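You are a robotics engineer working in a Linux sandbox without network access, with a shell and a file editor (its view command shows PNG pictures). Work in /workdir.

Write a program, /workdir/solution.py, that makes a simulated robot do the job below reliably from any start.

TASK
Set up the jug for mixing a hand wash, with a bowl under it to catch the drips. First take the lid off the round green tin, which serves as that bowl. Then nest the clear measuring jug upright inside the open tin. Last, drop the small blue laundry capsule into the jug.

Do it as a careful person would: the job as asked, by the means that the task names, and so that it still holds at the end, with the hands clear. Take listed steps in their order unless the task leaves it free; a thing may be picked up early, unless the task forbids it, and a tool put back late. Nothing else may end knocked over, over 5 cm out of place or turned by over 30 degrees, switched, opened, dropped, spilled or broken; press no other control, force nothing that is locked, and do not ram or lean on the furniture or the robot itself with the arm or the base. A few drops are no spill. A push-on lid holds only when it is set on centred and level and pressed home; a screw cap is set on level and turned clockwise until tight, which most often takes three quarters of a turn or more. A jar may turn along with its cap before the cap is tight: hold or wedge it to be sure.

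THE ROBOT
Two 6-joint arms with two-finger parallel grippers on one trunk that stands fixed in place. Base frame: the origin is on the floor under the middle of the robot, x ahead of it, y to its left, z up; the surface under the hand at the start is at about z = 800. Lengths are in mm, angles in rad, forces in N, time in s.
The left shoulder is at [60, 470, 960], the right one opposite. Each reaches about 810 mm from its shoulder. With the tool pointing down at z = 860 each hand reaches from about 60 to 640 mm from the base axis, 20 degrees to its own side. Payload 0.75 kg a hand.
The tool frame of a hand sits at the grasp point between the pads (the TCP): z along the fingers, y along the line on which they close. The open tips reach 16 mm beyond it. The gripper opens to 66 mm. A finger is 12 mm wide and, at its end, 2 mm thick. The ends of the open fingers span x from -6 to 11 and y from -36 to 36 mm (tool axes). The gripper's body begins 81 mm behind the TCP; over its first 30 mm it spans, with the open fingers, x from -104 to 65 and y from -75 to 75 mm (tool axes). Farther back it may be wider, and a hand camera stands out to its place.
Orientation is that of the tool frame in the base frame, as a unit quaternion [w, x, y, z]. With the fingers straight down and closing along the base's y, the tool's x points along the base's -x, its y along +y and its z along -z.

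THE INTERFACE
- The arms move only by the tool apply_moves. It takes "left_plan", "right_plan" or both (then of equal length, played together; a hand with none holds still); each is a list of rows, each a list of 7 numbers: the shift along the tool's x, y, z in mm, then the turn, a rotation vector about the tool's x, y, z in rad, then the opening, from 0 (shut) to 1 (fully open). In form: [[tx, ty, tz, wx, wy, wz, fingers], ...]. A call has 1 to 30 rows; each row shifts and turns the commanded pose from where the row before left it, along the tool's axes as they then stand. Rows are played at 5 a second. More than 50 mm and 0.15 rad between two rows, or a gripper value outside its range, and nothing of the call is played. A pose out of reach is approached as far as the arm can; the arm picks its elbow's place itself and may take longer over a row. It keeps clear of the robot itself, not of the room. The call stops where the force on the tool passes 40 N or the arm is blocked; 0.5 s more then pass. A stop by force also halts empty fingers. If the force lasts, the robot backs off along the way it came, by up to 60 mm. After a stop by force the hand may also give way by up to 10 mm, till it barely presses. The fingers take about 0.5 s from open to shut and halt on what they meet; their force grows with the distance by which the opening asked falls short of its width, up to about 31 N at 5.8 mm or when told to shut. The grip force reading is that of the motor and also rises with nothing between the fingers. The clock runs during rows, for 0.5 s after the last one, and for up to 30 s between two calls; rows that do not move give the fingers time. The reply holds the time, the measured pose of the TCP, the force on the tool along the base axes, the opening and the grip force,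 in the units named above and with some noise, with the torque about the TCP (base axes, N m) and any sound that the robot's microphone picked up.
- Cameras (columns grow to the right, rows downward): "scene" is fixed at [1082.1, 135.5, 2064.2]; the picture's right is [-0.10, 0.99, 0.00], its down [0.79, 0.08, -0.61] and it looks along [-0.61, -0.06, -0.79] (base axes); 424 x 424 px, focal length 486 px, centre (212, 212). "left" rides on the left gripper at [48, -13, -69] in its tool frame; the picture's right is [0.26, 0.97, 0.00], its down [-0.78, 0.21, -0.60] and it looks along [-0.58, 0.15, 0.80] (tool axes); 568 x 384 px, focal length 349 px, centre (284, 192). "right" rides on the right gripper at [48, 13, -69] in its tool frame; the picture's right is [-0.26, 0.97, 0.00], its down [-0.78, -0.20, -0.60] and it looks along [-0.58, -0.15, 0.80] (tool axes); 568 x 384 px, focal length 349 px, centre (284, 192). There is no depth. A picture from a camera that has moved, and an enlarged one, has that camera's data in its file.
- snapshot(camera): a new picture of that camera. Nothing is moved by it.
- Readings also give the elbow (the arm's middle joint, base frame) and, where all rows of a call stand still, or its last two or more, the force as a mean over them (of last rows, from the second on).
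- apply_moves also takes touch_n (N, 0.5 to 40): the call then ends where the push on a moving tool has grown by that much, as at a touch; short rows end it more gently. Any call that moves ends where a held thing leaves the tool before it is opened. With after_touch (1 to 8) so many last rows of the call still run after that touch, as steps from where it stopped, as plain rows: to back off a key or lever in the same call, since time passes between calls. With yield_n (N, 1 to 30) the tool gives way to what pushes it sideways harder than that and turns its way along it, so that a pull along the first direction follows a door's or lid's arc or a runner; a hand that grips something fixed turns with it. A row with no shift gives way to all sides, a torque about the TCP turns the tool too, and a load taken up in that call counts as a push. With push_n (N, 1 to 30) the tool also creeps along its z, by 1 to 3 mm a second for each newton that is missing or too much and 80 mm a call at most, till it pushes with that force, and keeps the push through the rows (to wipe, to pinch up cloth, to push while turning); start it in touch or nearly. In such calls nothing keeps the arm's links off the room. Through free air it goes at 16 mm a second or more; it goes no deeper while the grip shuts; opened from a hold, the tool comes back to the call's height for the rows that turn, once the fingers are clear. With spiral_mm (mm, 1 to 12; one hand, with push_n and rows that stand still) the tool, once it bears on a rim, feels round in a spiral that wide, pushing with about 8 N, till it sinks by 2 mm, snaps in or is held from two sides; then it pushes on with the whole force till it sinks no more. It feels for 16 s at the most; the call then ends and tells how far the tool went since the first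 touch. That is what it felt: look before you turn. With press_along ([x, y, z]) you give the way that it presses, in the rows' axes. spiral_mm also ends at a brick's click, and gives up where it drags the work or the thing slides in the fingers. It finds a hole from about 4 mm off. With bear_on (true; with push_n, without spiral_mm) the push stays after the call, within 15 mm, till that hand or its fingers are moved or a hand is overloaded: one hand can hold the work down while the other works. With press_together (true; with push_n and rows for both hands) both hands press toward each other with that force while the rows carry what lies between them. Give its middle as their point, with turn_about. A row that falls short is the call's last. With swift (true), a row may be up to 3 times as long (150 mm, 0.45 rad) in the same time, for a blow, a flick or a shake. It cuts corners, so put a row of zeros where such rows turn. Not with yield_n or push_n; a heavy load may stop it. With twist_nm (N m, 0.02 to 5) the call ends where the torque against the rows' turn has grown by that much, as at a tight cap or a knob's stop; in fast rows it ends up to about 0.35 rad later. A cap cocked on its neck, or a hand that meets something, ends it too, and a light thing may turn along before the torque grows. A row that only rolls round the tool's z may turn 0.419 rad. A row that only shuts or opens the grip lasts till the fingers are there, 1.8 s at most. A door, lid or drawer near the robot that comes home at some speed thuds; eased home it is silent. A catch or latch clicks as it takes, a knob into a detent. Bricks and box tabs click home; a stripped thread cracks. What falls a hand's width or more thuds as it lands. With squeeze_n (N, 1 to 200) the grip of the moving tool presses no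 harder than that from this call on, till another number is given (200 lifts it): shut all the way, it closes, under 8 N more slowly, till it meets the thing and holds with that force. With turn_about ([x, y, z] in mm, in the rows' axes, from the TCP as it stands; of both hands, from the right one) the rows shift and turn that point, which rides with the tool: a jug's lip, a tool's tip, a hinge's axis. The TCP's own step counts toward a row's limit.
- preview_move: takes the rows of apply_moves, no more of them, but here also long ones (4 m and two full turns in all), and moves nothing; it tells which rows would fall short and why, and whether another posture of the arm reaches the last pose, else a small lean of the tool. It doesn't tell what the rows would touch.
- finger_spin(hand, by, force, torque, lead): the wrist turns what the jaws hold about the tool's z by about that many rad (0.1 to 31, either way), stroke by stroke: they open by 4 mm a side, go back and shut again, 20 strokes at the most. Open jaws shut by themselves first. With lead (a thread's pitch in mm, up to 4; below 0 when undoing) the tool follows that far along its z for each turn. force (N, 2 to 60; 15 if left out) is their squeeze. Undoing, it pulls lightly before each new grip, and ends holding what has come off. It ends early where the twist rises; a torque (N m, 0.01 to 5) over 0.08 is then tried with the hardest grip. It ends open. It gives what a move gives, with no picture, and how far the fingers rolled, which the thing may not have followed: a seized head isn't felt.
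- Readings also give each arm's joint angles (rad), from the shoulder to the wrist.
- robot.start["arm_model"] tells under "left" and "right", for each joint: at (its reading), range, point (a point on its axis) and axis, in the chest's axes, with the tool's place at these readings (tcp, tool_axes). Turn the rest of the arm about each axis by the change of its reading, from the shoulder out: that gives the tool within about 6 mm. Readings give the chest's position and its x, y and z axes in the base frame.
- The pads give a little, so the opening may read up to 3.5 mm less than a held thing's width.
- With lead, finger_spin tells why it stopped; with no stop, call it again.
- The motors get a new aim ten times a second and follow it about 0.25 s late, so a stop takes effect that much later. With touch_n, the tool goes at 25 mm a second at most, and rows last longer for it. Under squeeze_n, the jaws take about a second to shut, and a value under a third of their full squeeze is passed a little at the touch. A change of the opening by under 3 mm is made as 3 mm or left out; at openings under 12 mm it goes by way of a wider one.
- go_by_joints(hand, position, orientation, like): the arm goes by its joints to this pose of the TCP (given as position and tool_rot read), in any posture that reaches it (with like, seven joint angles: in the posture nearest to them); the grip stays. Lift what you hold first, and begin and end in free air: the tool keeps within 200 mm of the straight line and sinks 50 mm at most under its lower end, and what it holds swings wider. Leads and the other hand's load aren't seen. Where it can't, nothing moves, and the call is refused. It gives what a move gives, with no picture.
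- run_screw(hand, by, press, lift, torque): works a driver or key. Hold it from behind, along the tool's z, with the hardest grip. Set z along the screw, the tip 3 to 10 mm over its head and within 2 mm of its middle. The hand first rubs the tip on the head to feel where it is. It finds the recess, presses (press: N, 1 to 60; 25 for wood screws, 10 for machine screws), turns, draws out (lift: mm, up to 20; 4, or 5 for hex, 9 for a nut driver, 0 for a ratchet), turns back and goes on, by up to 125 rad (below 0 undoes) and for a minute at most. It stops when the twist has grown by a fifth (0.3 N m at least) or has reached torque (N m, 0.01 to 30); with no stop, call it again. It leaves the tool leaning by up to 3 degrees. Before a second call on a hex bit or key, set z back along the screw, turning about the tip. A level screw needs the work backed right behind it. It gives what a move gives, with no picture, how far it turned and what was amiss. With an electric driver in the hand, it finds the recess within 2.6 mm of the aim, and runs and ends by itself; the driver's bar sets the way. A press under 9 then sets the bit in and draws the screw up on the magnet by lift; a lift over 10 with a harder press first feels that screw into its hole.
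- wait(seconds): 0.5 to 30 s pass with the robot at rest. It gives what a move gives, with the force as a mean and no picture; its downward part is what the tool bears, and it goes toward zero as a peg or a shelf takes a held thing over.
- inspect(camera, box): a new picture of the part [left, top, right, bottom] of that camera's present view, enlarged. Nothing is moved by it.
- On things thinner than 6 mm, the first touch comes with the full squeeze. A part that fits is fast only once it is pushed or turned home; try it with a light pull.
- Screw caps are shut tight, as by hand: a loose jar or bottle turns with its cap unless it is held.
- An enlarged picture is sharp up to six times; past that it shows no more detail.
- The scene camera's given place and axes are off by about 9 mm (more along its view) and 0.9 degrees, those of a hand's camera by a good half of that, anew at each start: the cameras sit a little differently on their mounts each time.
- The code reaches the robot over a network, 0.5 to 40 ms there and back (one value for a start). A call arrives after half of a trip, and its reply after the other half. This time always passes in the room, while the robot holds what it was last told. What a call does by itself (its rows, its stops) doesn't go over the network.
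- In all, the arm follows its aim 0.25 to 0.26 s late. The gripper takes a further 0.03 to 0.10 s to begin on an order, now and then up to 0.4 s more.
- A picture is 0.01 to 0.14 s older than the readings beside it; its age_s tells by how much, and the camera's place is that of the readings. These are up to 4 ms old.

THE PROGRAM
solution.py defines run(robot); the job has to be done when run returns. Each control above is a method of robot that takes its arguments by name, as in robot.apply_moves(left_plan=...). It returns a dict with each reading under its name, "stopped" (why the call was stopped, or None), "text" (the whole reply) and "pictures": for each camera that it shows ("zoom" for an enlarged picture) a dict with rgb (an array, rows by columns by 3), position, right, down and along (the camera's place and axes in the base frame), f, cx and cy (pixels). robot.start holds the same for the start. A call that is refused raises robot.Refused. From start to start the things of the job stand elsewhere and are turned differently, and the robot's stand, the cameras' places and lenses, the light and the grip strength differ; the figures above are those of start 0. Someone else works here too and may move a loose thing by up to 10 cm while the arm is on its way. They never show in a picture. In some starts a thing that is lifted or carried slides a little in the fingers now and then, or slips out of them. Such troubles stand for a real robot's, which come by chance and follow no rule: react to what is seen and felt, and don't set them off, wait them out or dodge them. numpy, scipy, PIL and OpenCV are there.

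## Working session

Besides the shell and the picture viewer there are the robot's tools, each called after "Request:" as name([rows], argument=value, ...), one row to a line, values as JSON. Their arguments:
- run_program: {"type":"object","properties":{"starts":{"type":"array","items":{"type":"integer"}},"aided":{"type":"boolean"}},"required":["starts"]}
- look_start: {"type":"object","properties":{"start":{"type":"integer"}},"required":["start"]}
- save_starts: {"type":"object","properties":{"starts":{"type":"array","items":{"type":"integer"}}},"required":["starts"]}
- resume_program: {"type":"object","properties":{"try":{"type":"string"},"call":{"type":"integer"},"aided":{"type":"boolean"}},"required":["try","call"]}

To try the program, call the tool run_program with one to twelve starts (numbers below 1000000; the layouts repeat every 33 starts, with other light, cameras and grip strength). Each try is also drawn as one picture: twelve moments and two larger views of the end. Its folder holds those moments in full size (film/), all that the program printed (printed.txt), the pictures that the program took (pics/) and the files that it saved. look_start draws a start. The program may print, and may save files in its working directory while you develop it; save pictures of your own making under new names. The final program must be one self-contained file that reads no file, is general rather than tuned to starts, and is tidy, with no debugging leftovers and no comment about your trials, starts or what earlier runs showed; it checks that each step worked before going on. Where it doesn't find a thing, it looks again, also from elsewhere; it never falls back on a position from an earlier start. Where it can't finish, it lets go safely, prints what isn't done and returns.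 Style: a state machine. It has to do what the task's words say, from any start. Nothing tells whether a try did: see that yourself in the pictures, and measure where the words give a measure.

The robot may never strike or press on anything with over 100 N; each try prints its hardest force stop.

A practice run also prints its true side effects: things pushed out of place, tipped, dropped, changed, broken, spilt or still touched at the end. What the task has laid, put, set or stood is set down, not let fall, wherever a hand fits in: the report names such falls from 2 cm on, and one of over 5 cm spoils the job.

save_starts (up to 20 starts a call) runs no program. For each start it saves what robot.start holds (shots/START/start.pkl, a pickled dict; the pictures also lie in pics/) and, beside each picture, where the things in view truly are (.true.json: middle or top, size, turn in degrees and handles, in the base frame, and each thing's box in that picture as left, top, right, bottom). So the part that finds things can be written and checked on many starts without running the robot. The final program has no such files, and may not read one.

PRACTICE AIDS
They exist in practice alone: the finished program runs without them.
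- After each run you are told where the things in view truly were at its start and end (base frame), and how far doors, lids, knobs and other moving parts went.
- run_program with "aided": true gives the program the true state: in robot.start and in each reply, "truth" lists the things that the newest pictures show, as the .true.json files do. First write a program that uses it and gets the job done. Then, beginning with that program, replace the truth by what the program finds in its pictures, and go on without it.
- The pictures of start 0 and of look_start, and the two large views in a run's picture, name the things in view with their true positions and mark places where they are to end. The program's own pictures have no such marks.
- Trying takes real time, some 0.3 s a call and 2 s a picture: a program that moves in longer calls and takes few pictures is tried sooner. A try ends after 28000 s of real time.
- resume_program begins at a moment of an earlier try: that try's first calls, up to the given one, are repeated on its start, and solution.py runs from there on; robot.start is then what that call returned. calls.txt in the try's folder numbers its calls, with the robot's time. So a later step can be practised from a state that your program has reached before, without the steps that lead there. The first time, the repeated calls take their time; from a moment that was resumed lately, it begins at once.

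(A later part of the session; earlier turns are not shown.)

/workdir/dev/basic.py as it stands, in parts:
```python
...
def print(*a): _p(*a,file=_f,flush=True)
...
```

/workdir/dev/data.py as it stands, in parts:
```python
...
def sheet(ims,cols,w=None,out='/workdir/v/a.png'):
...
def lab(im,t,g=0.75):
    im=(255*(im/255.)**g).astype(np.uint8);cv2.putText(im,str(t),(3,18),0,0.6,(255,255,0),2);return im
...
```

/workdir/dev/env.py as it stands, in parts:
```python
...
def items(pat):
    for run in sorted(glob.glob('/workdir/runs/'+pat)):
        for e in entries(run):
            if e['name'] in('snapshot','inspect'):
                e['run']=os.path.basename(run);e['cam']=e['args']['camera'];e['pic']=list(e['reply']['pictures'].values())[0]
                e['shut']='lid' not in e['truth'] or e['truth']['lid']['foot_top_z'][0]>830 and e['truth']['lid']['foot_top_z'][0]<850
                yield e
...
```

```bash
cd /workdir && cat src/20_paths.py src/30_vision.py src/35_shapes.py
```

```text
# ---------------------------------------------------------------- clear paths

# Spheres (x, y, z, radius) that cover the hand, in tool axes; a finger's y counts from its pad.
BODY_SPHERES = np.array(
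    [(x, y, -91, 16) for x in (-5, 13) for y in (-62, -37, -12, 12, 37, 62)]
    + [(52, 13, -85, 15), (52, -13, -85, 15), (-88, 0, -121, 28), (-60, 0, -132, 24),
       (0, 0, -125, 36), (0, 0, -165, 34), (0, 0, -200, 36)], float)
FINGER_SPHERES = np.array(
    [(2.5, 2, 10, 6), (2.5, 5, -4, 10), (-4, 9, -20, 11), (9, 9, -20, 11), (-10, 14, -38, 14),
     (15, 14, -38, 14), (-14, 16, -57, 16), (19, 16, -57, 16)], float)
PATH_CLEARANCE = 28.0


def cylinder_gap(centres, radii, cylinders):
    """Least distance from spheres to upright cylinders (x, y, top, radius)."""
    if len(cylinders) == 0:
        return np.full(centres.shape[:-2], np.inf)
    cylinders = np.asarray(cylinders)
    d = centres[..., None, :] - cylinders[:, :3]
    beside, above = norm(d[..., :2]) - cylinders[:, 3], d[..., 2]
    outside = np.hypot(np.maximum(beside, 0), np.maximum(above, 0))
    inside = np.minimum(np.maximum(beside, above), 0)
    return (outside + inside - radii[:, None]).min((-1, -2))


def finger_spheres(gap):
    one = FINGER_SPHERES + (0, gap / 2, 0, 0)
    return np.vstack([one, one * (1, -1, 1, 1)])


def placed(spheres, position, axes):
    """Centres and radii of spheres that ride on the tool."""
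    return position[..., None, :] + spheres[:, :3] @ np.swapaxes(axes, -1, -2), spheres[:, 3]


def arm_spheres(arm, q, riding):
    """Centres and radii of the spheres of an arm and of those that ride on its tool."""
    position, axes = arm.pose(q)
    centres, radii = placed(riding, position, axes)
    elbow, wrist = arm.elbow(q)[..., None, :], arm.wrist(position, axes)[..., None, :]
    s = np.linspace(0, 1, 8, endpoint=False)[:, None]
    links = [elbow + s * (wrist - elbow), arm.shoulder + s * (elbow - arm.shoulder)]
    return np.concatenate([centres] + links, -2), np.r_[radii, np.full(8, 32.0), np.full(8, 45.0)]


def clearance(arm, q, riding, cylinders):
    return cylinder_gap(*arm_spheres(arm, q, riding), cylinders)


def raised(arm, position, axes, height):
    """This pose lifted to a height, drawn toward the shoulder where the reach demands it."""
    position = position + UP * max(height - position[2], 0)
    line = arm.wrist(position, axes) - arm.shoulder
    most = np.sqrt(max(arm.reach ** 2 - line[2] ** 2, 150.0 ** 2))
    return position - unit(flat(line)) * max(norm(flat(line)) - most, 0), axes


def route(arm, position, axes, cylinders, riding, step=35.0):
    """Angles that lead to a pose, over the things in the way."""
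    here = (arm.position, arm.axes)
    ends = np.array([arm.angles, arm.solve(position, axes)])
    wanted = min(PATH_CLEARANCE, clearance(arm, ends, riding, cylinders).min() - 3)
    low = min(here[0][2], position[2])
    options = []
    for height in low + np.arange(0, 281, 35):
        first, last = raised(arm, *here, height), raised(arm, position, axes, height)
        legs = [arm.arc(*last, step, start=first)]
        if height > here[0][2]:
            legs.insert(0, arm.line(*first, 0.7 * step))
        if height > position[2]:
            legs.append(arm.line(position, axes, 0.7 * step, start=last))
        path = np.vstack(legs)
        least = clearance(arm, path, riding, cylinders).min()
        if least >= wanted:
            return path
        options.append((least, path))
    return max(options, key=lambda option: option[0])[1]


# ---------------------------------------------------------------- pictures

@dataclass(frozen=True)
class Pose:
    position: np.ndarray
    axes: np.ndarray = field(default_factory=lambda: np.eye(3))

    def __matmul__(self, other):
        return Pose(self.apply(other.position), self.axes @ other.axes)

    def apply(self, points):
        return np.asarray(points) @ self.axes.T + self.position

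    def inverse(self):
        return Pose(-self.position @ self.axes, self.axes.T)

    @property
    def yaw(self):
        return float(bearing(self.axes[:, 0]))

    @property
    def tilt(self):
        return float(np.arccos(np.clip(self.axes[2, 2], -1, 1)))


@dataclass(frozen=True)
class Edge:
    """A kind of outline: its colour channel, its profile and a contrast that counts as clear."""
    channel: str
    profile: str        # "fall" or "rise" from the inside outward, "ridge", or "any" of these
    contrast: float


GREEN_INSIDE = Edge("green", "fall", 0.10)
GREEN_OUTSIDE = Edge("green", "rise", 0.10)
BLUE_INSIDE = Edge("blue", "fall", 0.15)
HAZE_INSIDE = Edge("light", "fall", 0.06)
DARK_INSIDE = Edge("light", "rise", 0.15)
THIN_LINE = Edge("light", "ridge", 0.05)
METAL_RIM = Edge("light", "any", 0.15)
ORIENTATIONS = 16


class View:
    """A picture with its camera's pose; valid marks the pixels that no arm hides."""

    def __init__(self, picture, pose=None):
        self.rgb = picture["rgb"]
        self.pose = pose or given_pose(picture)
        self.f = picture["f"]
        self.centre = np.array([picture["cx"], picture["cy"]]) - 0.5
        self.size = np.array(self.rgb.shape[1::-1])
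        self.valid = np.ones(self.rgb.shape[:2], np.uint8)
        r, g, b = cv2.split(cv2.GaussianBlur(self.rgb.astype(np.float32), (0, 0), 0.7))
        self.channels = {"light": np.log((r + g + b) / 3 + 30),
                         "green": np.maximum(g - np.maximum(r, b), 0) / (g + 20),
                         "blue": np.maximum(np.minimum(g - r, 0.7 * (b - r) + b - g), 0) / (g + 20)}
        self.maps = {}

    def project(self, points):
        local = (points - self.pose.position) @ self.pose.axes
        return self.centre + self.f * local[..., :2] / np.maximum(local[..., 2:], 3.0)

    def scale(self, point):
        """Pixels per millimetre at a point."""
        return self.f / max((point - self.pose.position) @ self.pose.axes[:, 2], 30.0)

    def on_level(self, pixels, z):
        """Where the rays through these pixels meet a level plane."""
        slopes = (pixels - self.centre) / self.f
        rays = slopes @ self.pose.axes[:, :2].T + self.pose.axes[:, 2]
        return self.pose.position + rays * (z - self.pose.position[2]) / np.minimum(rays[..., 2:], -0.02)

    def sees(self, pixels):
        inside = ((pixels > 2) & (pixels < self.size - 3)).all(-1)
        u, v = np.moveaxis(np.where(inside[..., None], pixels + 0.5, 0).astype(np.int32), -1, 0)
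        return inside & (self.valid[v, u] > 0)

    def hide(self, points, margin):
        """Mark the convex outline of these points as hidden."""
        hull = cv2.convexHull(np.clip(self.project(points), -2e4, 2e4).astype(np.int32))
        cv2.fillConvexPoly(self.valid, hull, 0)
        cv2.polylines(self.valid, [hull], True, 0, 2 * margin + 1)

    def sample(self, channel, pixels):
        rows = pixels.reshape(len(pixels), -1, 2).astype(np.float32)
        return cv2.remap(self.channels[channel], rows, None, cv2.INTER_LINEAR,
                         borderMode=cv2.BORDER_REPLICATE).reshape(pixels.shape[:-1])

    def edge_maps(self, edge, width, tolerance):
        """For each outward direction, how clear such an edge is within tolerance of each pixel."""
        key = (edge, width, tolerance)
        if key not in self.maps:
            u, v = np.meshgrid(*[np.arange(-width - 7, width + 8, dtype=np.float32)] * 2)
            disc = cv2.getStructuringElement(cv2.MORPH_ELLIPSE, (2 * tolerance + 1,) * 2)
            maps = np.empty((ORIENTATIONS, *self.valid.shape), np.float32)
            for i in range(ORIENTATIONS // 2):
                c, s, _ = heading(2 * np.pi * i / ORIENTATIONS)
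                bands = []
                for shift in (-width, 0, width):
                    kernel = np.exp(-(u * c + v * s - shift) ** 2 / 0.8 - (v * c - u * s) ** 2 / 12)
                    bands.append(cv2.filter2D(self.channels[edge.channel], -1, kernel / kernel.sum()))
                for j, ordered in ((i, bands), (i + ORIENTATIONS // 2, bands[::-1])):
                    maps[j] = cv2.dilate(clearness(edge_strength(edge, *ordered)), disc)
            self.maps[key] = maps
        return self.maps[key]


def given_pose(picture):
    axes = np.stack([picture[name] for name in ("right", "down", "along")], -1)
    return Pose(np.array(picture["position"], float), Rotation.from_matrix(axes).as_matrix())


def edge_strength(edge, inner, middle, outer):
    fall = inner - outer
    ridge = middle - (inner + outer) / 2
    if edge.profile == "ridge":
        strength = ridge - 0.3 * abs(fall)
    elif edge.profile == "any":
        strength = np.maximum(abs(fall), 2 * ridge + 0.5 * abs(fall))
    else:
        strength = fall if edge.profile == "fall" else -fall
    return np.maximum(strength, 0) / edge.contrast


def clearness(strength):
    return strength ** 2 / (strength ** 2 + 0.5)


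# ---------------------------------------------------------------- fitting shapes

@dataclass
class Curve:
    """Points of an outline in a thing's own axes; seen from the eye it runs anticlockwise."""
    edge: Edge
    points: np.ndarray
    tangents: np.ndarray
    weight: object = 1.0        # of each point; 0 where the thing hides it


@dataclass
class Sighting:
    """A fitted pose, the clear part of the outline in view, and the part of it in view."""
    pose: Pose
    support: float
    seen: float
    covariance: np.ndarray

    def doubt(self, point=(0, 0, 0)):
        """The largest standard deviation of where a point of the thing is."""
        jacobian = np.hstack([np.eye(3), np.cross(np.eye(3), self.pose.axes @ point).T])
        return float(np.sqrt(np.linalg.eigvalsh(jacobian @ self.covariance @ jacobian.T)[-1]))


def trace(view, curve, position, axes):
    """A curve's points in the base frame, their pixels and the outward normals there."""
    points = curve.points @ axes.T + position[..., None, :]
    pixels = view.project(points)
    along = unit(view.project(points + curve.tangents @ axes.T) - pixels)
    return points, pixels, along[..., ::-1] * (-1, 1)


def edge_width(view, curve, points):
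    """Half the width, in pixels, over which this curve's profile is read."""
    if curve.edge.profile != "ridge":
        return 2
    return int(np.clip(round(1.5 * view.scale(points.reshape(-1, 3).mean(0))), 2, 6))


def scores(view, shape, positions, axes, tolerance):
    """How well a shape's outline meets the picture's edges at each of these positions."""
    total, weights, whole = 0.0, 0.0, 0.0
    for curve in shape((view.pose.position - positions) @ axes):
        points, pixels, normals = trace(view, curve, positions, axes)
        seen = view.sees(pixels)
        u, v = np.moveaxis(np.where(seen[..., None], pixels + 0.5, 0).astype(np.int32), -1, 0)
        bins = np.round(bearing(normals) * ORIENTATIONS / (2 * np.pi)).astype(np.int32) % ORIENTATIONS
        maps = view.edge_maps(curve.edge, edge_width(view, curve, points), tolerance)
        total = total + (maps[bins, v, u] * seen * curve.weight).sum(-1)
        weights = weights + (seen * curve.weight).sum(-1)
        whole = whole + (np.ones(seen.shape) * curve.weight).sum(-1)
    return total / (weights + 0.25 * (whole - weights))


def search(view, shape, guess, radius, heights=(0.0,), count=3):
    """The most promising distinct positions of a shape within a radius of a guessed pose."""
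    scale = view.scale(guess.position + 60 * UP)
    step = max(radius / 36, 2.5 / scale)
    ticks = np.arange(-radius, radius + step, step)
    grid = np.stack(np.meshgrid(ticks, ticks, heights), -1).reshape(-1, 3)
    positions = guess.position + grid[norm(grid[:, :2]) <= radius + step]
    score = scores(view, shape, positions, guess.axes, int(np.clip(0.55 * step * scale + 0.3, 1, 6)))
    return [Pose(p, guess.axes) for p in peaks(positions, score, count, 14.0)]


def peaks(positions, score, count, spacing):
    found = []
    while len(found) < count and score.max() > 0:
        found.append(positions[np.argmax(score)])
        score = np.where(norm(flat(positions - found[-1])) < spacing, 0, score)
    return found


def nearest_edges(view, curve, pose, spread):
    """For a curve's points: offset to the best edge along the normal, its clearness, and Jacobian."""
    points, pixels, normals = trace(view, curve, pose.position, pose.axes)
    width = edge_width(view, curve, points)
    reach = np.ceil(2.5 * spread)
    offsets = np.arange(-reach - width, reach + width + 0.25, 0.5)
    across = pixels[:, None] + offsets[:, None] * normals[:, None]
    along = (normals[:, ::-1] * (1, -1))[:, None]
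    profile = np.mean([view.sample(curve.edge.channel, across + k * along)
                       for k in (-3, -1.5, 0, 1.5, 3)], 0)
    k = 2 * width
    strength = edge_strength(curve.edge, profile[:, :-2 * k], profile[:, k:-k], profile[:, 2 * k:])
    offsets = offsets[k + 1:-k - 1]
    before, here, after = strength[:, :-2], strength[:, 1:-1], strength[:, 2:]
    merit = (here >= before) * (here >= after) * clearness(here) * here ** 0.3
    best = np.argmax(merit * np.exp(-0.5 * (offsets / (1.3 * spread)) ** 2), 1)
    found = clearness(here[np.arange(len(best)), best]) * (merit.max(1) > 0)
    gradient = np.stack([((view.project(points + 0.1 * e) - pixels) * normals).sum(-1) / 0.1
                         for e in np.eye(3)], -1)
    jacobian = np.hstack([gradient, np.cross(points - pose.position, gradient)])
    weight = curve.weight * np.ones(len(points))
    return offsets[best], found, jacobian, weight * view.sees(pixels), weight


def fit(view, shape, pose, sigma, prior=None, spreads=(6, 6, 4, 4, 2.5, 2.5, 1.5, 1.5)):
    """Pull a shape onto the picture's edges; sigma is the leeway about the prior (shift, turn)."""
    prior = prior or pose
    stiffness = np.diag(1 / np.square(sigma))
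    for spread in spreads:
        curves = shape(pose.inverse().apply(view.pose.position))
        offset, found, jacobian, seen, weight = map(
            np.concatenate, zip(*(nearest_edges(view, c, pose, spread) for c in curves)))
        noise = np.hypot(0.8, 0.25 * norm(jacobian[:, :3]))
        pull = np.r_[prior.position - pose.position, turn_vector(prior.axes @ pose.axes.T)]
        step = np.zeros(6)
        for _ in range(4):
            misfit = (offset - jacobian @ step) / np.maximum(0.5 * spread, noise)
            trust = seen * found / (1 + misfit ** 2) / noise ** 2
            normal = (jacobian.T * trust) @ jacobian + stiffness
            step = np.linalg.solve(normal, (jacobian.T * trust) @ offset + stiffness @ pull)
        pose = Pose(pose.position + step[:3], turn(step[3:]) @ pose.axes)
    close = np.exp(-((offset - jacobian @ step) / (2 * noise)) ** 4)
    return Sighting(pose, float((seen * found * close).sum() / max(seen.sum(), 1.0)),
                    float(seen.sum() / weight.sum()), np.linalg.inv(normal))


# ---------------------------------------------------------------- the things' shapes
# A shape gives the curves that an eye at a place in the thing's own axes sees. The origin
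# is the middle of the thing's foot; the jug's x points to its handle.

TABLE = 800.0
TIN_RADIUS, TIN_HEIGHT, TIN_FLOOR = 73.0, 60.0, 4.0
LID_RADIUS, LID_HEIGHT, LID_SEAT = 76.0, 17.0, 46.0
KNOB_RADIUS, KNOB_HEIGHT = 10.0, 30.0
JUG_RIM, JUG_FOOT, JUG_HEIGHT = 59.0, 47.0, 144.0
CAPSULE_HALF = np.array([21.0, 18.5, 9.5])


def ring(count):
    return (np.arange(count) + 0.5) * 2 * np.pi / count


def circle(edge, radius, z, angles, weight=1.0):
    radial = heading(angles)
    points = radial * np.asarray(radius)[..., None] + UP * np.asarray(z)[..., None]
    return Curve(edge, points, np.cross(UP, radial), weight)


def facing_limit(eye, low, high):
    """Cosine of the angle from the eye's bearing up to which a cone's wall faces it."""
    radius = low[0] + (high[0] - low[0]) * (eye[..., 2] - low[1]) / (high[1] - low[1])
    return (radius / np.maximum(norm(eye[..., :2]), 1e-6))[..., None]


def facing(eye, low, high, angles):
    return np.cos(angles - bearing(eye)[..., None]) > facing_limit(eye, low, high)


def cone_sides(edge, eye, low, high, count, weight=1.0):
    """The two straight sides of a cone between rings given as (radius, z)."""
    limit = facing_limit(eye, low, high)
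    sign = np.repeat([1.0, -1.0], count)
    s = np.tile(np.linspace(0.1, 0.85, count), 2)[:, None]
    radial = heading(bearing(eye)[..., None] + sign * np.arccos(np.clip(limit, -1, 1)))
    foot, top = radial * low[0] + UP * low[1], radial * high[0] + UP * high[1]
    return Curve(edge, foot + s * (top - foot), sign[:, None] * unit(top - foot), weight * (limit < 0.75))


def cone_ends(edge, eye, low, high, count, weight=1.0):
    """The round parts of a cone's outline: its foot in front, its top behind."""
    front = facing(eye, low, high, ring(count))
    return circle(edge, np.where(front, low[0], high[0]), np.where(front, low[1], high[1]),
                  ring(count), weight)


def knob_outline(eye, z):
    return cone_ends(GREEN_OUTSIDE, eye, (KNOB_RADIUS, z - 1), (KNOB_RADIUS, z + 1), 16, 0.7)


def lid_shape(eye):
    return [cone_ends(GREEN_INSIDE, eye, (LID_RADIUS, 0), (LID_RADIUS - 0.5, 14.5), 56),
            knob_outline(eye, KNOB_HEIGHT)]


def shut_tin_shape(eye):
    low, high = (TIN_RADIUS, 0), (LID_RADIUS - 0.5, LID_SEAT + 14.5)
    return [cone_ends(GREEN_INSIDE, eye, low, high, 56), cone_sides(GREEN_INSIDE, eye, low, high, 3),
            knob_outline(eye, LID_SEAT + KNOB_HEIGHT)]


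def open_tin_shape(eye):
    low, high = (TIN_RADIUS, 0), (TIN_RADIUS, TIN_HEIGHT)
    angles = ring(56)
    wall = facing(eye, (TIN_RADIUS + 30, 0), (TIN_RADIUS + 30, 1), angles)
    return [circle(METAL_RIM, TIN_RADIUS - 0.5, TIN_HEIGHT, angles, 1.0 * ~wall),
            circle(GREEN_OUTSIDE, TIN_RADIUS, TIN_HEIGHT - 0.5, angles, 1.0 * wall),
            circle(GREEN_INSIDE, TIN_RADIUS, 0.0, angles, 1.0 * wall)]


def round_jug_shape(eye):
    """The jug without what tells its yaw."""
    return [circle(THIN_LINE, JUG_RIM, JUG_HEIGHT, ring(56)), circle(HAZE_INSIDE, JUG_FOOT, 2.0, ring(28)),
            cone_sides(HAZE_INSIDE, eye, (JUG_FOOT + 1, 0), (JUG_RIM, JUG_HEIGHT), 5, 0.5)]


def capsule_shape(eye):
    """The outline of a box with rounded edges."""
    middle = UP * CAPSULE_HALF[2]
    sight = unit(eye - middle)[..., None, :]
    first = unit(np.cross((0.01, 0.0, 1.0), sight))
    angles = ring(40)[:, None]
    across = np.cos(angles) * first + np.sin(angles) * np.cross(sight, first)
    normals = unit(across + sight * 20 / norm(eye - middle)[..., None, None])
    extent = abs(normals * CAPSULE_HALF)
    corner = extent ** 0.3 / (extent ** 1.3).sum(-1, keepdims=True) ** (0.3 / 1.3)
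    return [Curve(BLUE_INSIDE, middle + np.sign(normals) * corner * CAPSULE_HALF, np.cross(sight, across))]
```

```bash
cd /workdir && cat dev/env.py dev/data.py dev/wrap.py dev/t_collect.py dev/c_finger.py dev/mont.py
```

```text
import sys,glob,pickle,json,time,os
sys.path.insert(0,'/workdir/dev')
from data import *
for _f in sorted(glob.glob('/workdir/src/*.py')): exec(compile(open(_f).read(),_f,'exec'))
np.set_printoptions(precision=1,suppress=True,linewidth=200)
def tool_of(state,h):
    q=state[h+'_tool_rot'];return Pose(np.array(state[h+'_position']),Rotation.from_quat(q[1:]+q[:1]).as_matrix())
def true_pose(t):
    y=np.radians(t['yaw']);p=np.array([*t['centre'][:2],t['foot_top_z'][0]])
    if t['name']=='measuring jug': p=p-14*heading(y)
    return Pose(p,about(2,y))
def items(pat):
    for run in sorted(glob.glob('/workdir/runs/'+pat)):
        for e in entries(run):
            if e['name'] in('snapshot','inspect'):
                e['run']=os.path.basename(run);e['cam']=e['args']['camera'];e['pic']=list(e['reply']['pictures'].values())[0]
                e['shut']='lid' not in e['truth'] or e['truth']['lid']['foot_top_z'][0]>830 and e['truth']['lid']['foot_top_z'][0]<850
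                yield e
def draw(view,shape,pose,text='',im=None,col=(255,0,0)):
    im=lab(view.rgb,text) if im is None else im
    for c in shape(pose.inverse().apply(view.pose.position)):
        _,px,n=trace(view,c,pose.position,pose.axes);w=c.weight*np.ones(len(px));s=view.sees(px)
        for p,a,b in zip(px,w,s):
            if a>0 and abs(p).max()<3000: cv2.circle(im,(int(p[0]*8),int(p[1]*8)),10,col if b else (0,0,255),-1,cv2.LINE_AA,3)
    return im
def crop(im,view,P,mm,size=256):
    u=view.project(P);k=size/(2*mm*view.scale(P));return cv2.warpAffine(im,np.array([[k,0,size/2-k*u[0]],[0,k,size/2-k*u[1]]]),(size,size),flags=cv2.INTER_AREA)
import pickle,glob,numpy as np,cv2
def pics(run):
    """yield (n, cam, pic, state, truth dict, entry)"""
    for e in pickle.load(open(f'{run}/log.pkl','rb')):
        for k,p in e['reply'].get('pictures',{}).items():
            yield e['n'],e['args'].get('camera'),p,e['state'],{t['name']:t for t in e['reply'].get('truth',[])},e
def sheet(ims,cols,w=None,out='/workdir/v/a.png'):
    w=w or ims[0].shape[1]
    ims=[cv2.resize(i,(w,int(i.shape[0]*w/i.shape[1])),interpolation=cv2.INTER_AREA if w<=i.shape[1] else cv2.INTER_CUBIC) for i in ims]
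    ims=[i if i.ndim==3 else np.dstack([i]*3) for i in ims]
    rows=[]
    for k in range(0,len(ims),cols):
        r=ims[k:k+cols];h=max(i.shape[0] for i in r);t=np.zeros((h,w*cols,3),np.uint8)
        for j,i in enumerate(r): t[:i.shape[0],j*w:j*w+w]=i
        rows.append(t)
    cv2.imwrite(out,np.vstack(rows)[...,::-1])
def lab(im,t,g=0.75):
    im=(255*(im/255.)**g).astype(np.uint8);cv2.putText(im,str(t),(3,18),0,0.6,(255,255,0),2);return im
def entries(run):
    f=open(f'{run}/log.pk','rb')
    while True:
        try: e=pickle.load(f)
        except EOFError: return
        for p in e['reply']['pictures'].values(): p['rgb']=cv2.imdecode(p['rgb'],1)
        yield e
"""dev only: logs every call of the robot"""
import pickle,builtins,traceback,time,cv2,numpy as np
class Logged:
    def __init__(s,robot):
        s._r=robot;s.start=robot.start;s.Refused=robot.Refused;s.n=0;s.state=robot.start;s.truth={}
        s.f=open('log.pk','wb');s.out=open('out.txt','w');s._put('start',{},robot.start)
    def _put(s,name,k,r):
        if 'left_position' in r: s.state=r
        for t in r.get('truth',[]): s.truth[t['name']]=t
        r=dict(r);r['pictures']={c:dict(p,rgb=cv2.imencode('.png',p['rgb'])[1]) for c,p in r.get('pictures',{}).items()}
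        pickle.dump(dict(n=s.n,name=name,args=k,reply=r,tag=getattr(s,'_tag',''),truth=dict(s.truth),state={a:b for a,b in s.state.items() if a not in('pictures','truth','text')}),s.f);s.f.flush()
    def __getattr__(s,name):
        if name.startswith('_'): raise AttributeError(name)
        def f(**k):
            r=getattr(s._r,name)(**k);s.n+=1;s._put(name,k,r)
            import re
            x=[l for l in r['text'].split('\n') if not re.match(r'(left_|right_|clock|chest|taken|\d\.\d+ times|(left|right) joints allow|stops so far)',l)]
            if x: s.say('  !!',[l[:130] for l in x])
            return r
        return f
    def say(s,*a): builtins.print(s.n,*a,file=s.out,flush=True)

def run(robot):
    import sys; sys.path.insert(0,'/workdir/dev'); from wrap import Logged
    np.set_printoptions(precision=1,suppress=True)
    r=Logged(robot); link=Link(r); A={s:Arm(link,s) for s in SIDES}; c=robot.start['pictures']['scene']
    rng=np.random.default_rng(int(c['position'][2]*10))
    def zoom(P,mm):
        d=P-c['position']; z=d@c['along']; u=c['cx']+c['f']*(d@c['right'])/z; v=c['cy']+c['f']*(d@c['down'])/z
        h=max(36,int(mm*c['f']/z)); u=np.clip(u,h,424-h); v=np.clip(v,h,424-h); link.picture('scene',[u-h,v-h,u+h,v+h])
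    def P(n):
        t=r.truth[n]; p=np.array(t['centre'])
        if n=='measuring jug': p=p-14*heading(np.radians(t['yaw']))
        return p
    def cyl():
        C=[[0,0,800,3000]]
        for n,t in r.truth.items():
            if 'size' in t: C.append([*t['centre'][:2],t['foot_top_z'][1],max(t['size'][:2])/2])
        return C
    H=np.vstack([BODY_SPHERES,finger_spheres(66)])
    def go(a,p,R): return a.follow(route(a,p,R,cyl(),H))
    def park(a,lean=0.):
        R=tool_axes(0.,lean); go(a,a.shoulder+[220,np.sign(a.shoulder[1])*30,390]+200*R[:,2],R)
    r._tag='fingers'
    for a in A.values(): park(a,0.9); link.picture(a.side); park(a)
    def survey():
        r._tag='scene'; link.picture('scene')
        for n,m in (('mending tin',130),('measuring jug',150),('laundry capsule',60)):
            if n in r.truth: r._tag='zoom '+n; zoom(P(n),m)
    def views(a,n,count,dz,dist):
        r._tag=n; p0=robot.start['pictures'][a.side]; q=robot.start[a.side+'_tool_rot']; R0=Rotation.from_quat(q[1:]+q[:1]).as_matrix()
        mp=R0.T@(p0['position']-robot.start[a.side+'_position']); M=R0.T@np.c_[p0['right'],p0['down'],p0['along']]
        k=0
        for i in range(400):
            T=P(n)+dz*UP; R=tool_axes(bearing(T-a.shoulder)+rng.uniform(-2.9,2.9),rng.uniform(-0.7,0.3),rng.uniform(-0.2,0.2))
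            ray=unit(np.array([rng.uniform(-.15,.15),rng.uniform(-.3,-.1),1])); p=T-R@(mp+M@ray*rng.uniform(*dist))
            if a.reaches(p,R) and p[0]>200 and clearance(a,a.solve(p,R),H,cyl())>22:
                go(a,p,R); link.picture(a.side); k+=1
                if k==count: break
    survey()
    for a in A.values():
        views(a,'mending tin',4,30,(150,330)); views(a,'measuring jug',4,50,(150,330)); views(a,'laundry capsule',2,0,(130,250)); park(a)
    k=P('mending tin')+48*UP; a=A['left' if k[1]>0 else 'right']
    def lean(k):
        for l in np.arange(0,0.7,0.1):
            R=tool_axes(bearing(k-a.shoulder),l)
            if a.reaches(k+60*UP,R): return R
    def touch():
        f=[]
        for i in range(12):
            a.move(a.position-3*UP,pressing=True); f.append(a.force[2])
            if f[-1]>12: break
    R=lean(k); go(a,k+40*UP,R); a.grip(40); k=P('mending tin')+48*UP; a.move(k+12*UP,R,8); touch(); a.grip(0,3); a.move(a.position+40*UP,None,6); r._tag='held lid'; link.picture(a.side)
    obs=[x for x in cyl()[1:]]
    cs=[(np.hypot(x-k[0],y-k[1]),x,y) for x in k[0]+np.arange(-20,60,20) for y in np.arange(-540,540,20) if all(np.hypot(x-o[0],y-o[1])>o[3]+100 for o in obs) and a.reaches(np.array([x,y,920.]),about(2,bearing(np.array([x,y,0])-a.shoulder)-bearing(k-a.shoulder))@R)]
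    _,x,y=min(cs); q=np.array([x,y,832.]); R=about(2,bearing(q-a.shoulder)-bearing(k-a.shoulder))@R
    a.follow(route(a,q+15*UP,R,cyl()[1:],np.vstack([H]+[[60*np.cos(t),60*np.sin(t),25,20] for t in np.arange(0,6.2,0.5)]),15)); touch(); link.picture(a.side); a.grip(66,3); a.move(a.position+50*UP); park(a)
    survey()
    for a in A.values():
        views(a,'mending tin',3,20,(180,330)); views(a,'lid',1,0,(150,300)); park(a)
from env import *
from scipy.optimize import least_squares
# finger silhouette points from pictures with a light wall behind
D=[]
for e in list(items('008*'))+list(items('009*')):
    if e['tag']!='fingers' or e['state'][e['cam']+'_finger_gap']<10: continue
    h=e['cam'];T=tool_of(e['state'],h);v=View(e['pic']);v.pose=T.inverse()@v.pose;D.append((e['run'],h,e['state'][h+'_finger_gap'],v))
def mk(g,gap,o):
    x0,x1,th,sx0,sx1,so,si,y0=g
    def shape(eye):
        C=[]
        for sg in (1,-1):
            s=np.linspace(3,42,14)[:,None];m=np.array([1,sg,1]);off=np.array([0,gap/2+y0,16])
            d1=np.array([sx1,so,-1]);d0=np.array([sx0,si,-1])
            C.append(Curve(DARK_INSIDE,(off+[x1,th,0]+s[:12]*d1)*m-o,-sg*d1*m))
            C.append(Curve(DARK_INSIDE,(off+[x0,0,0]+s*d0)*m-o,sg*d0*m))
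            C.append(Curve(DARK_INSIDE,(off+np.linspace(x0+1.5,x1-1.5,5)[:,None]*[1,0,0])*m-o,-sg*np.array([1.,0,0])))
        return C
    return shape
g=np.array([-2.8,7.8,2.5,-0.34,0.31,0.40,0.045,0])
S=[4,4,4,.006,.006,.006]
F=[fit(v,mk(g,gap,v.pose.position),Pose(v.pose.position),S,spreads=(30,30,20,12,8,4,2,2)) for _,_,gap,v in D]
keys=sorted(set(d[:2] for d in D));X={d[:2]:np.r_[f.pose.position-d[3].pose.position,turn_vector(f.pose.axes)] for d,f in zip(D,F)}
for it in range(4):
    obs=[]
    for d in D:
        v=d[3];x=X[d[:2]];P=Pose(v.pose.position+x[:3],turn(x[3:]));o=[]
        for c in mk(g,d[2],v.pose.position)(None):
            _,px,n=trace(v,c,P.position,P.axes);off,fo,_,se,_=nearest_edges(v,c,P,5);o.append((px+n*off[:,None],n,fo*se))
        obs.append(o)
    def res(z):
        r=[(z[0]+z[1]-5)*np.ones(1)*1.0]
        for d,o in zip(D,obs):
            v=d[3];i=keys.index(d[:2]);x=z[8+6*i:14+6*i]
            for c,(q,n,w) in zip(mk(z[:8],d[2],v.pose.position)(None),o): r.append(((trace(v,c,v.pose.position+x[:3],turn(x[3:]))[1]-q)*n).sum(1)*w*2)
        return np.concatenate(r+[(z[8:].reshape(-1,6)/S).ravel()])
    s=least_squares(res,np.r_[g,np.concatenate([X[k] for k in keys])],loss='soft_l1',x_scale='jac',max_nfev=8);g=s.x[:8];X={k:s.x[8+6*i:14+6*i] for i,k in enumerate(keys)}
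print(list(g.round(3)),np.median(abs(s.fun))/2)
for k in keys: print(k,X[k][:3],np.degrees(X[k][3:]))
import sys,glob,cv2,numpy as np,os
# usage: mont.py rundir cols width [ids...]
d=sys.argv[1];cols=int(sys.argv[2]);w=int(sys.argv[3]);ids=sys.argv[4:]
fs=sorted(glob.glob(d+'/pics/*.png'))
if ids: fs=[f for i in ids for f in fs if os.path.basename(f).startswith(i.zfill(3))]
else: fs=[f for f in fs if not os.path.basename(f).startswith('000')]
h=int(w*0.75);ims=[]
for f in fs:
    im=cv2.imread(f);k=min(w/im.shape[1],h/im.shape[0]);im=cv2.resize(im,None,fx=k,fy=k,interpolation=cv2.INTER_AREA)
    im=(255*(im/255.)**0.75).astype(np.uint8)
    t=np.zeros((h,w,3),np.uint8);t[:im.shape[0],:im.shape[1]]=im[:h,:w];cv2.putText(t,os.path.basename(f)[:-4],(3,14),0,0.5,(0,255,255),1);ims.append(t)
while len(ims)%cols: ims.append(ims[0]*0)
cv2.imwrite('/workdir/v/a.png',np.vstack([np.hstack(ims[i:i+cols]) for i in range(0,len(ims),cols)]))
```

```bash
cd /workdir && cat > dev/x.py <<'E'
from env import *
ims=[]
for e in items('009_start15'):
    if e['cam']!='scene': ims.append(lab(e['pic']['rgb'],f"{e['n']} {e['cam']} {e['tag']}"))
print(len(ims))
sheet(ims[:24],4,450)
E
python3 dev/x.py; cat dev/t_shape.py | head -40
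```

```text
31

def run(robot):
    import sys; sys.path.insert(0,'/workdir/dev'); from wrap import Logged
    np.set_printoptions(precision=1,suppress=True)
    r=Logged(robot); link=Link(r); a=Arm(link,'right'); c=robot.start['pictures']['scene']
    def zoom(P,mm):
        d=P-c['position']; z=d@c['along']; u=c['cx']+c['f']*(d@c['right'])/z; v=c['cy']+c['f']*(d@c['down'])/z
        h=int(mm*c['f']/z); u=np.clip(u,h,424-h); v=np.clip(v,h,424-h); link.picture('scene',[u-h,v-h,u+h,v+h])
    l=Arm(link,'left'); l.follow(l.arc(np.array([280,560,1160.]),tool_axes(0.3))); r.say(l.position)
    p=np.array([520,-130,1090.]); v=unit(p+70*UP-c['position']); side=unit(np.cross(UP,v)); z=np.cross(side,v); z=z*np.sign(-z[2])
    for R in (np.c_[-v,np.cross(z,-v),z],np.c_[np.cross(-v,z),-v,z]):
        for k in range(20):
            if a.reaches(p,R): break
            p=p+[-10,-10,0]
        r.say(p,a.solve(p,R))
        a.follow(a.arc(p,R)); r.say(a.position-p); a.move(p,R); r.say(a.position-p); r._tag='shape'; zoom(p-R[:,2]*100,150); zoom(p-R[:,2]*40,75)
    r._tag='fingers'
    for h in (a,l):
        h.follow(h.arc(np.array([480,h.shoulder[1]*0.8,1150.]),tool_axes(0,1.0)))
        for g in (66,45,20,0):
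            h.grip(g,3); link.picture(h.side)
    for p in ([350,60,1064],[350,88,1030],[356,70,1020],[356,70,1100],[356,70,1040],[352,66,1040],[356,72,1036],[356,72,1044],[400,-300,1100],[400,-300,1000],[404,-300,1000],[400,-296,1004]):
        p=np.array(p,float)+[0,0,20]; R=tool_axes(1.0,0.7)
        a.follow(a.arc(p,R)); r.say(p,a.position-p,np.degrees(turn_vector(a.axes@R.T)),a.force,a.stretch(p,R).round())
```

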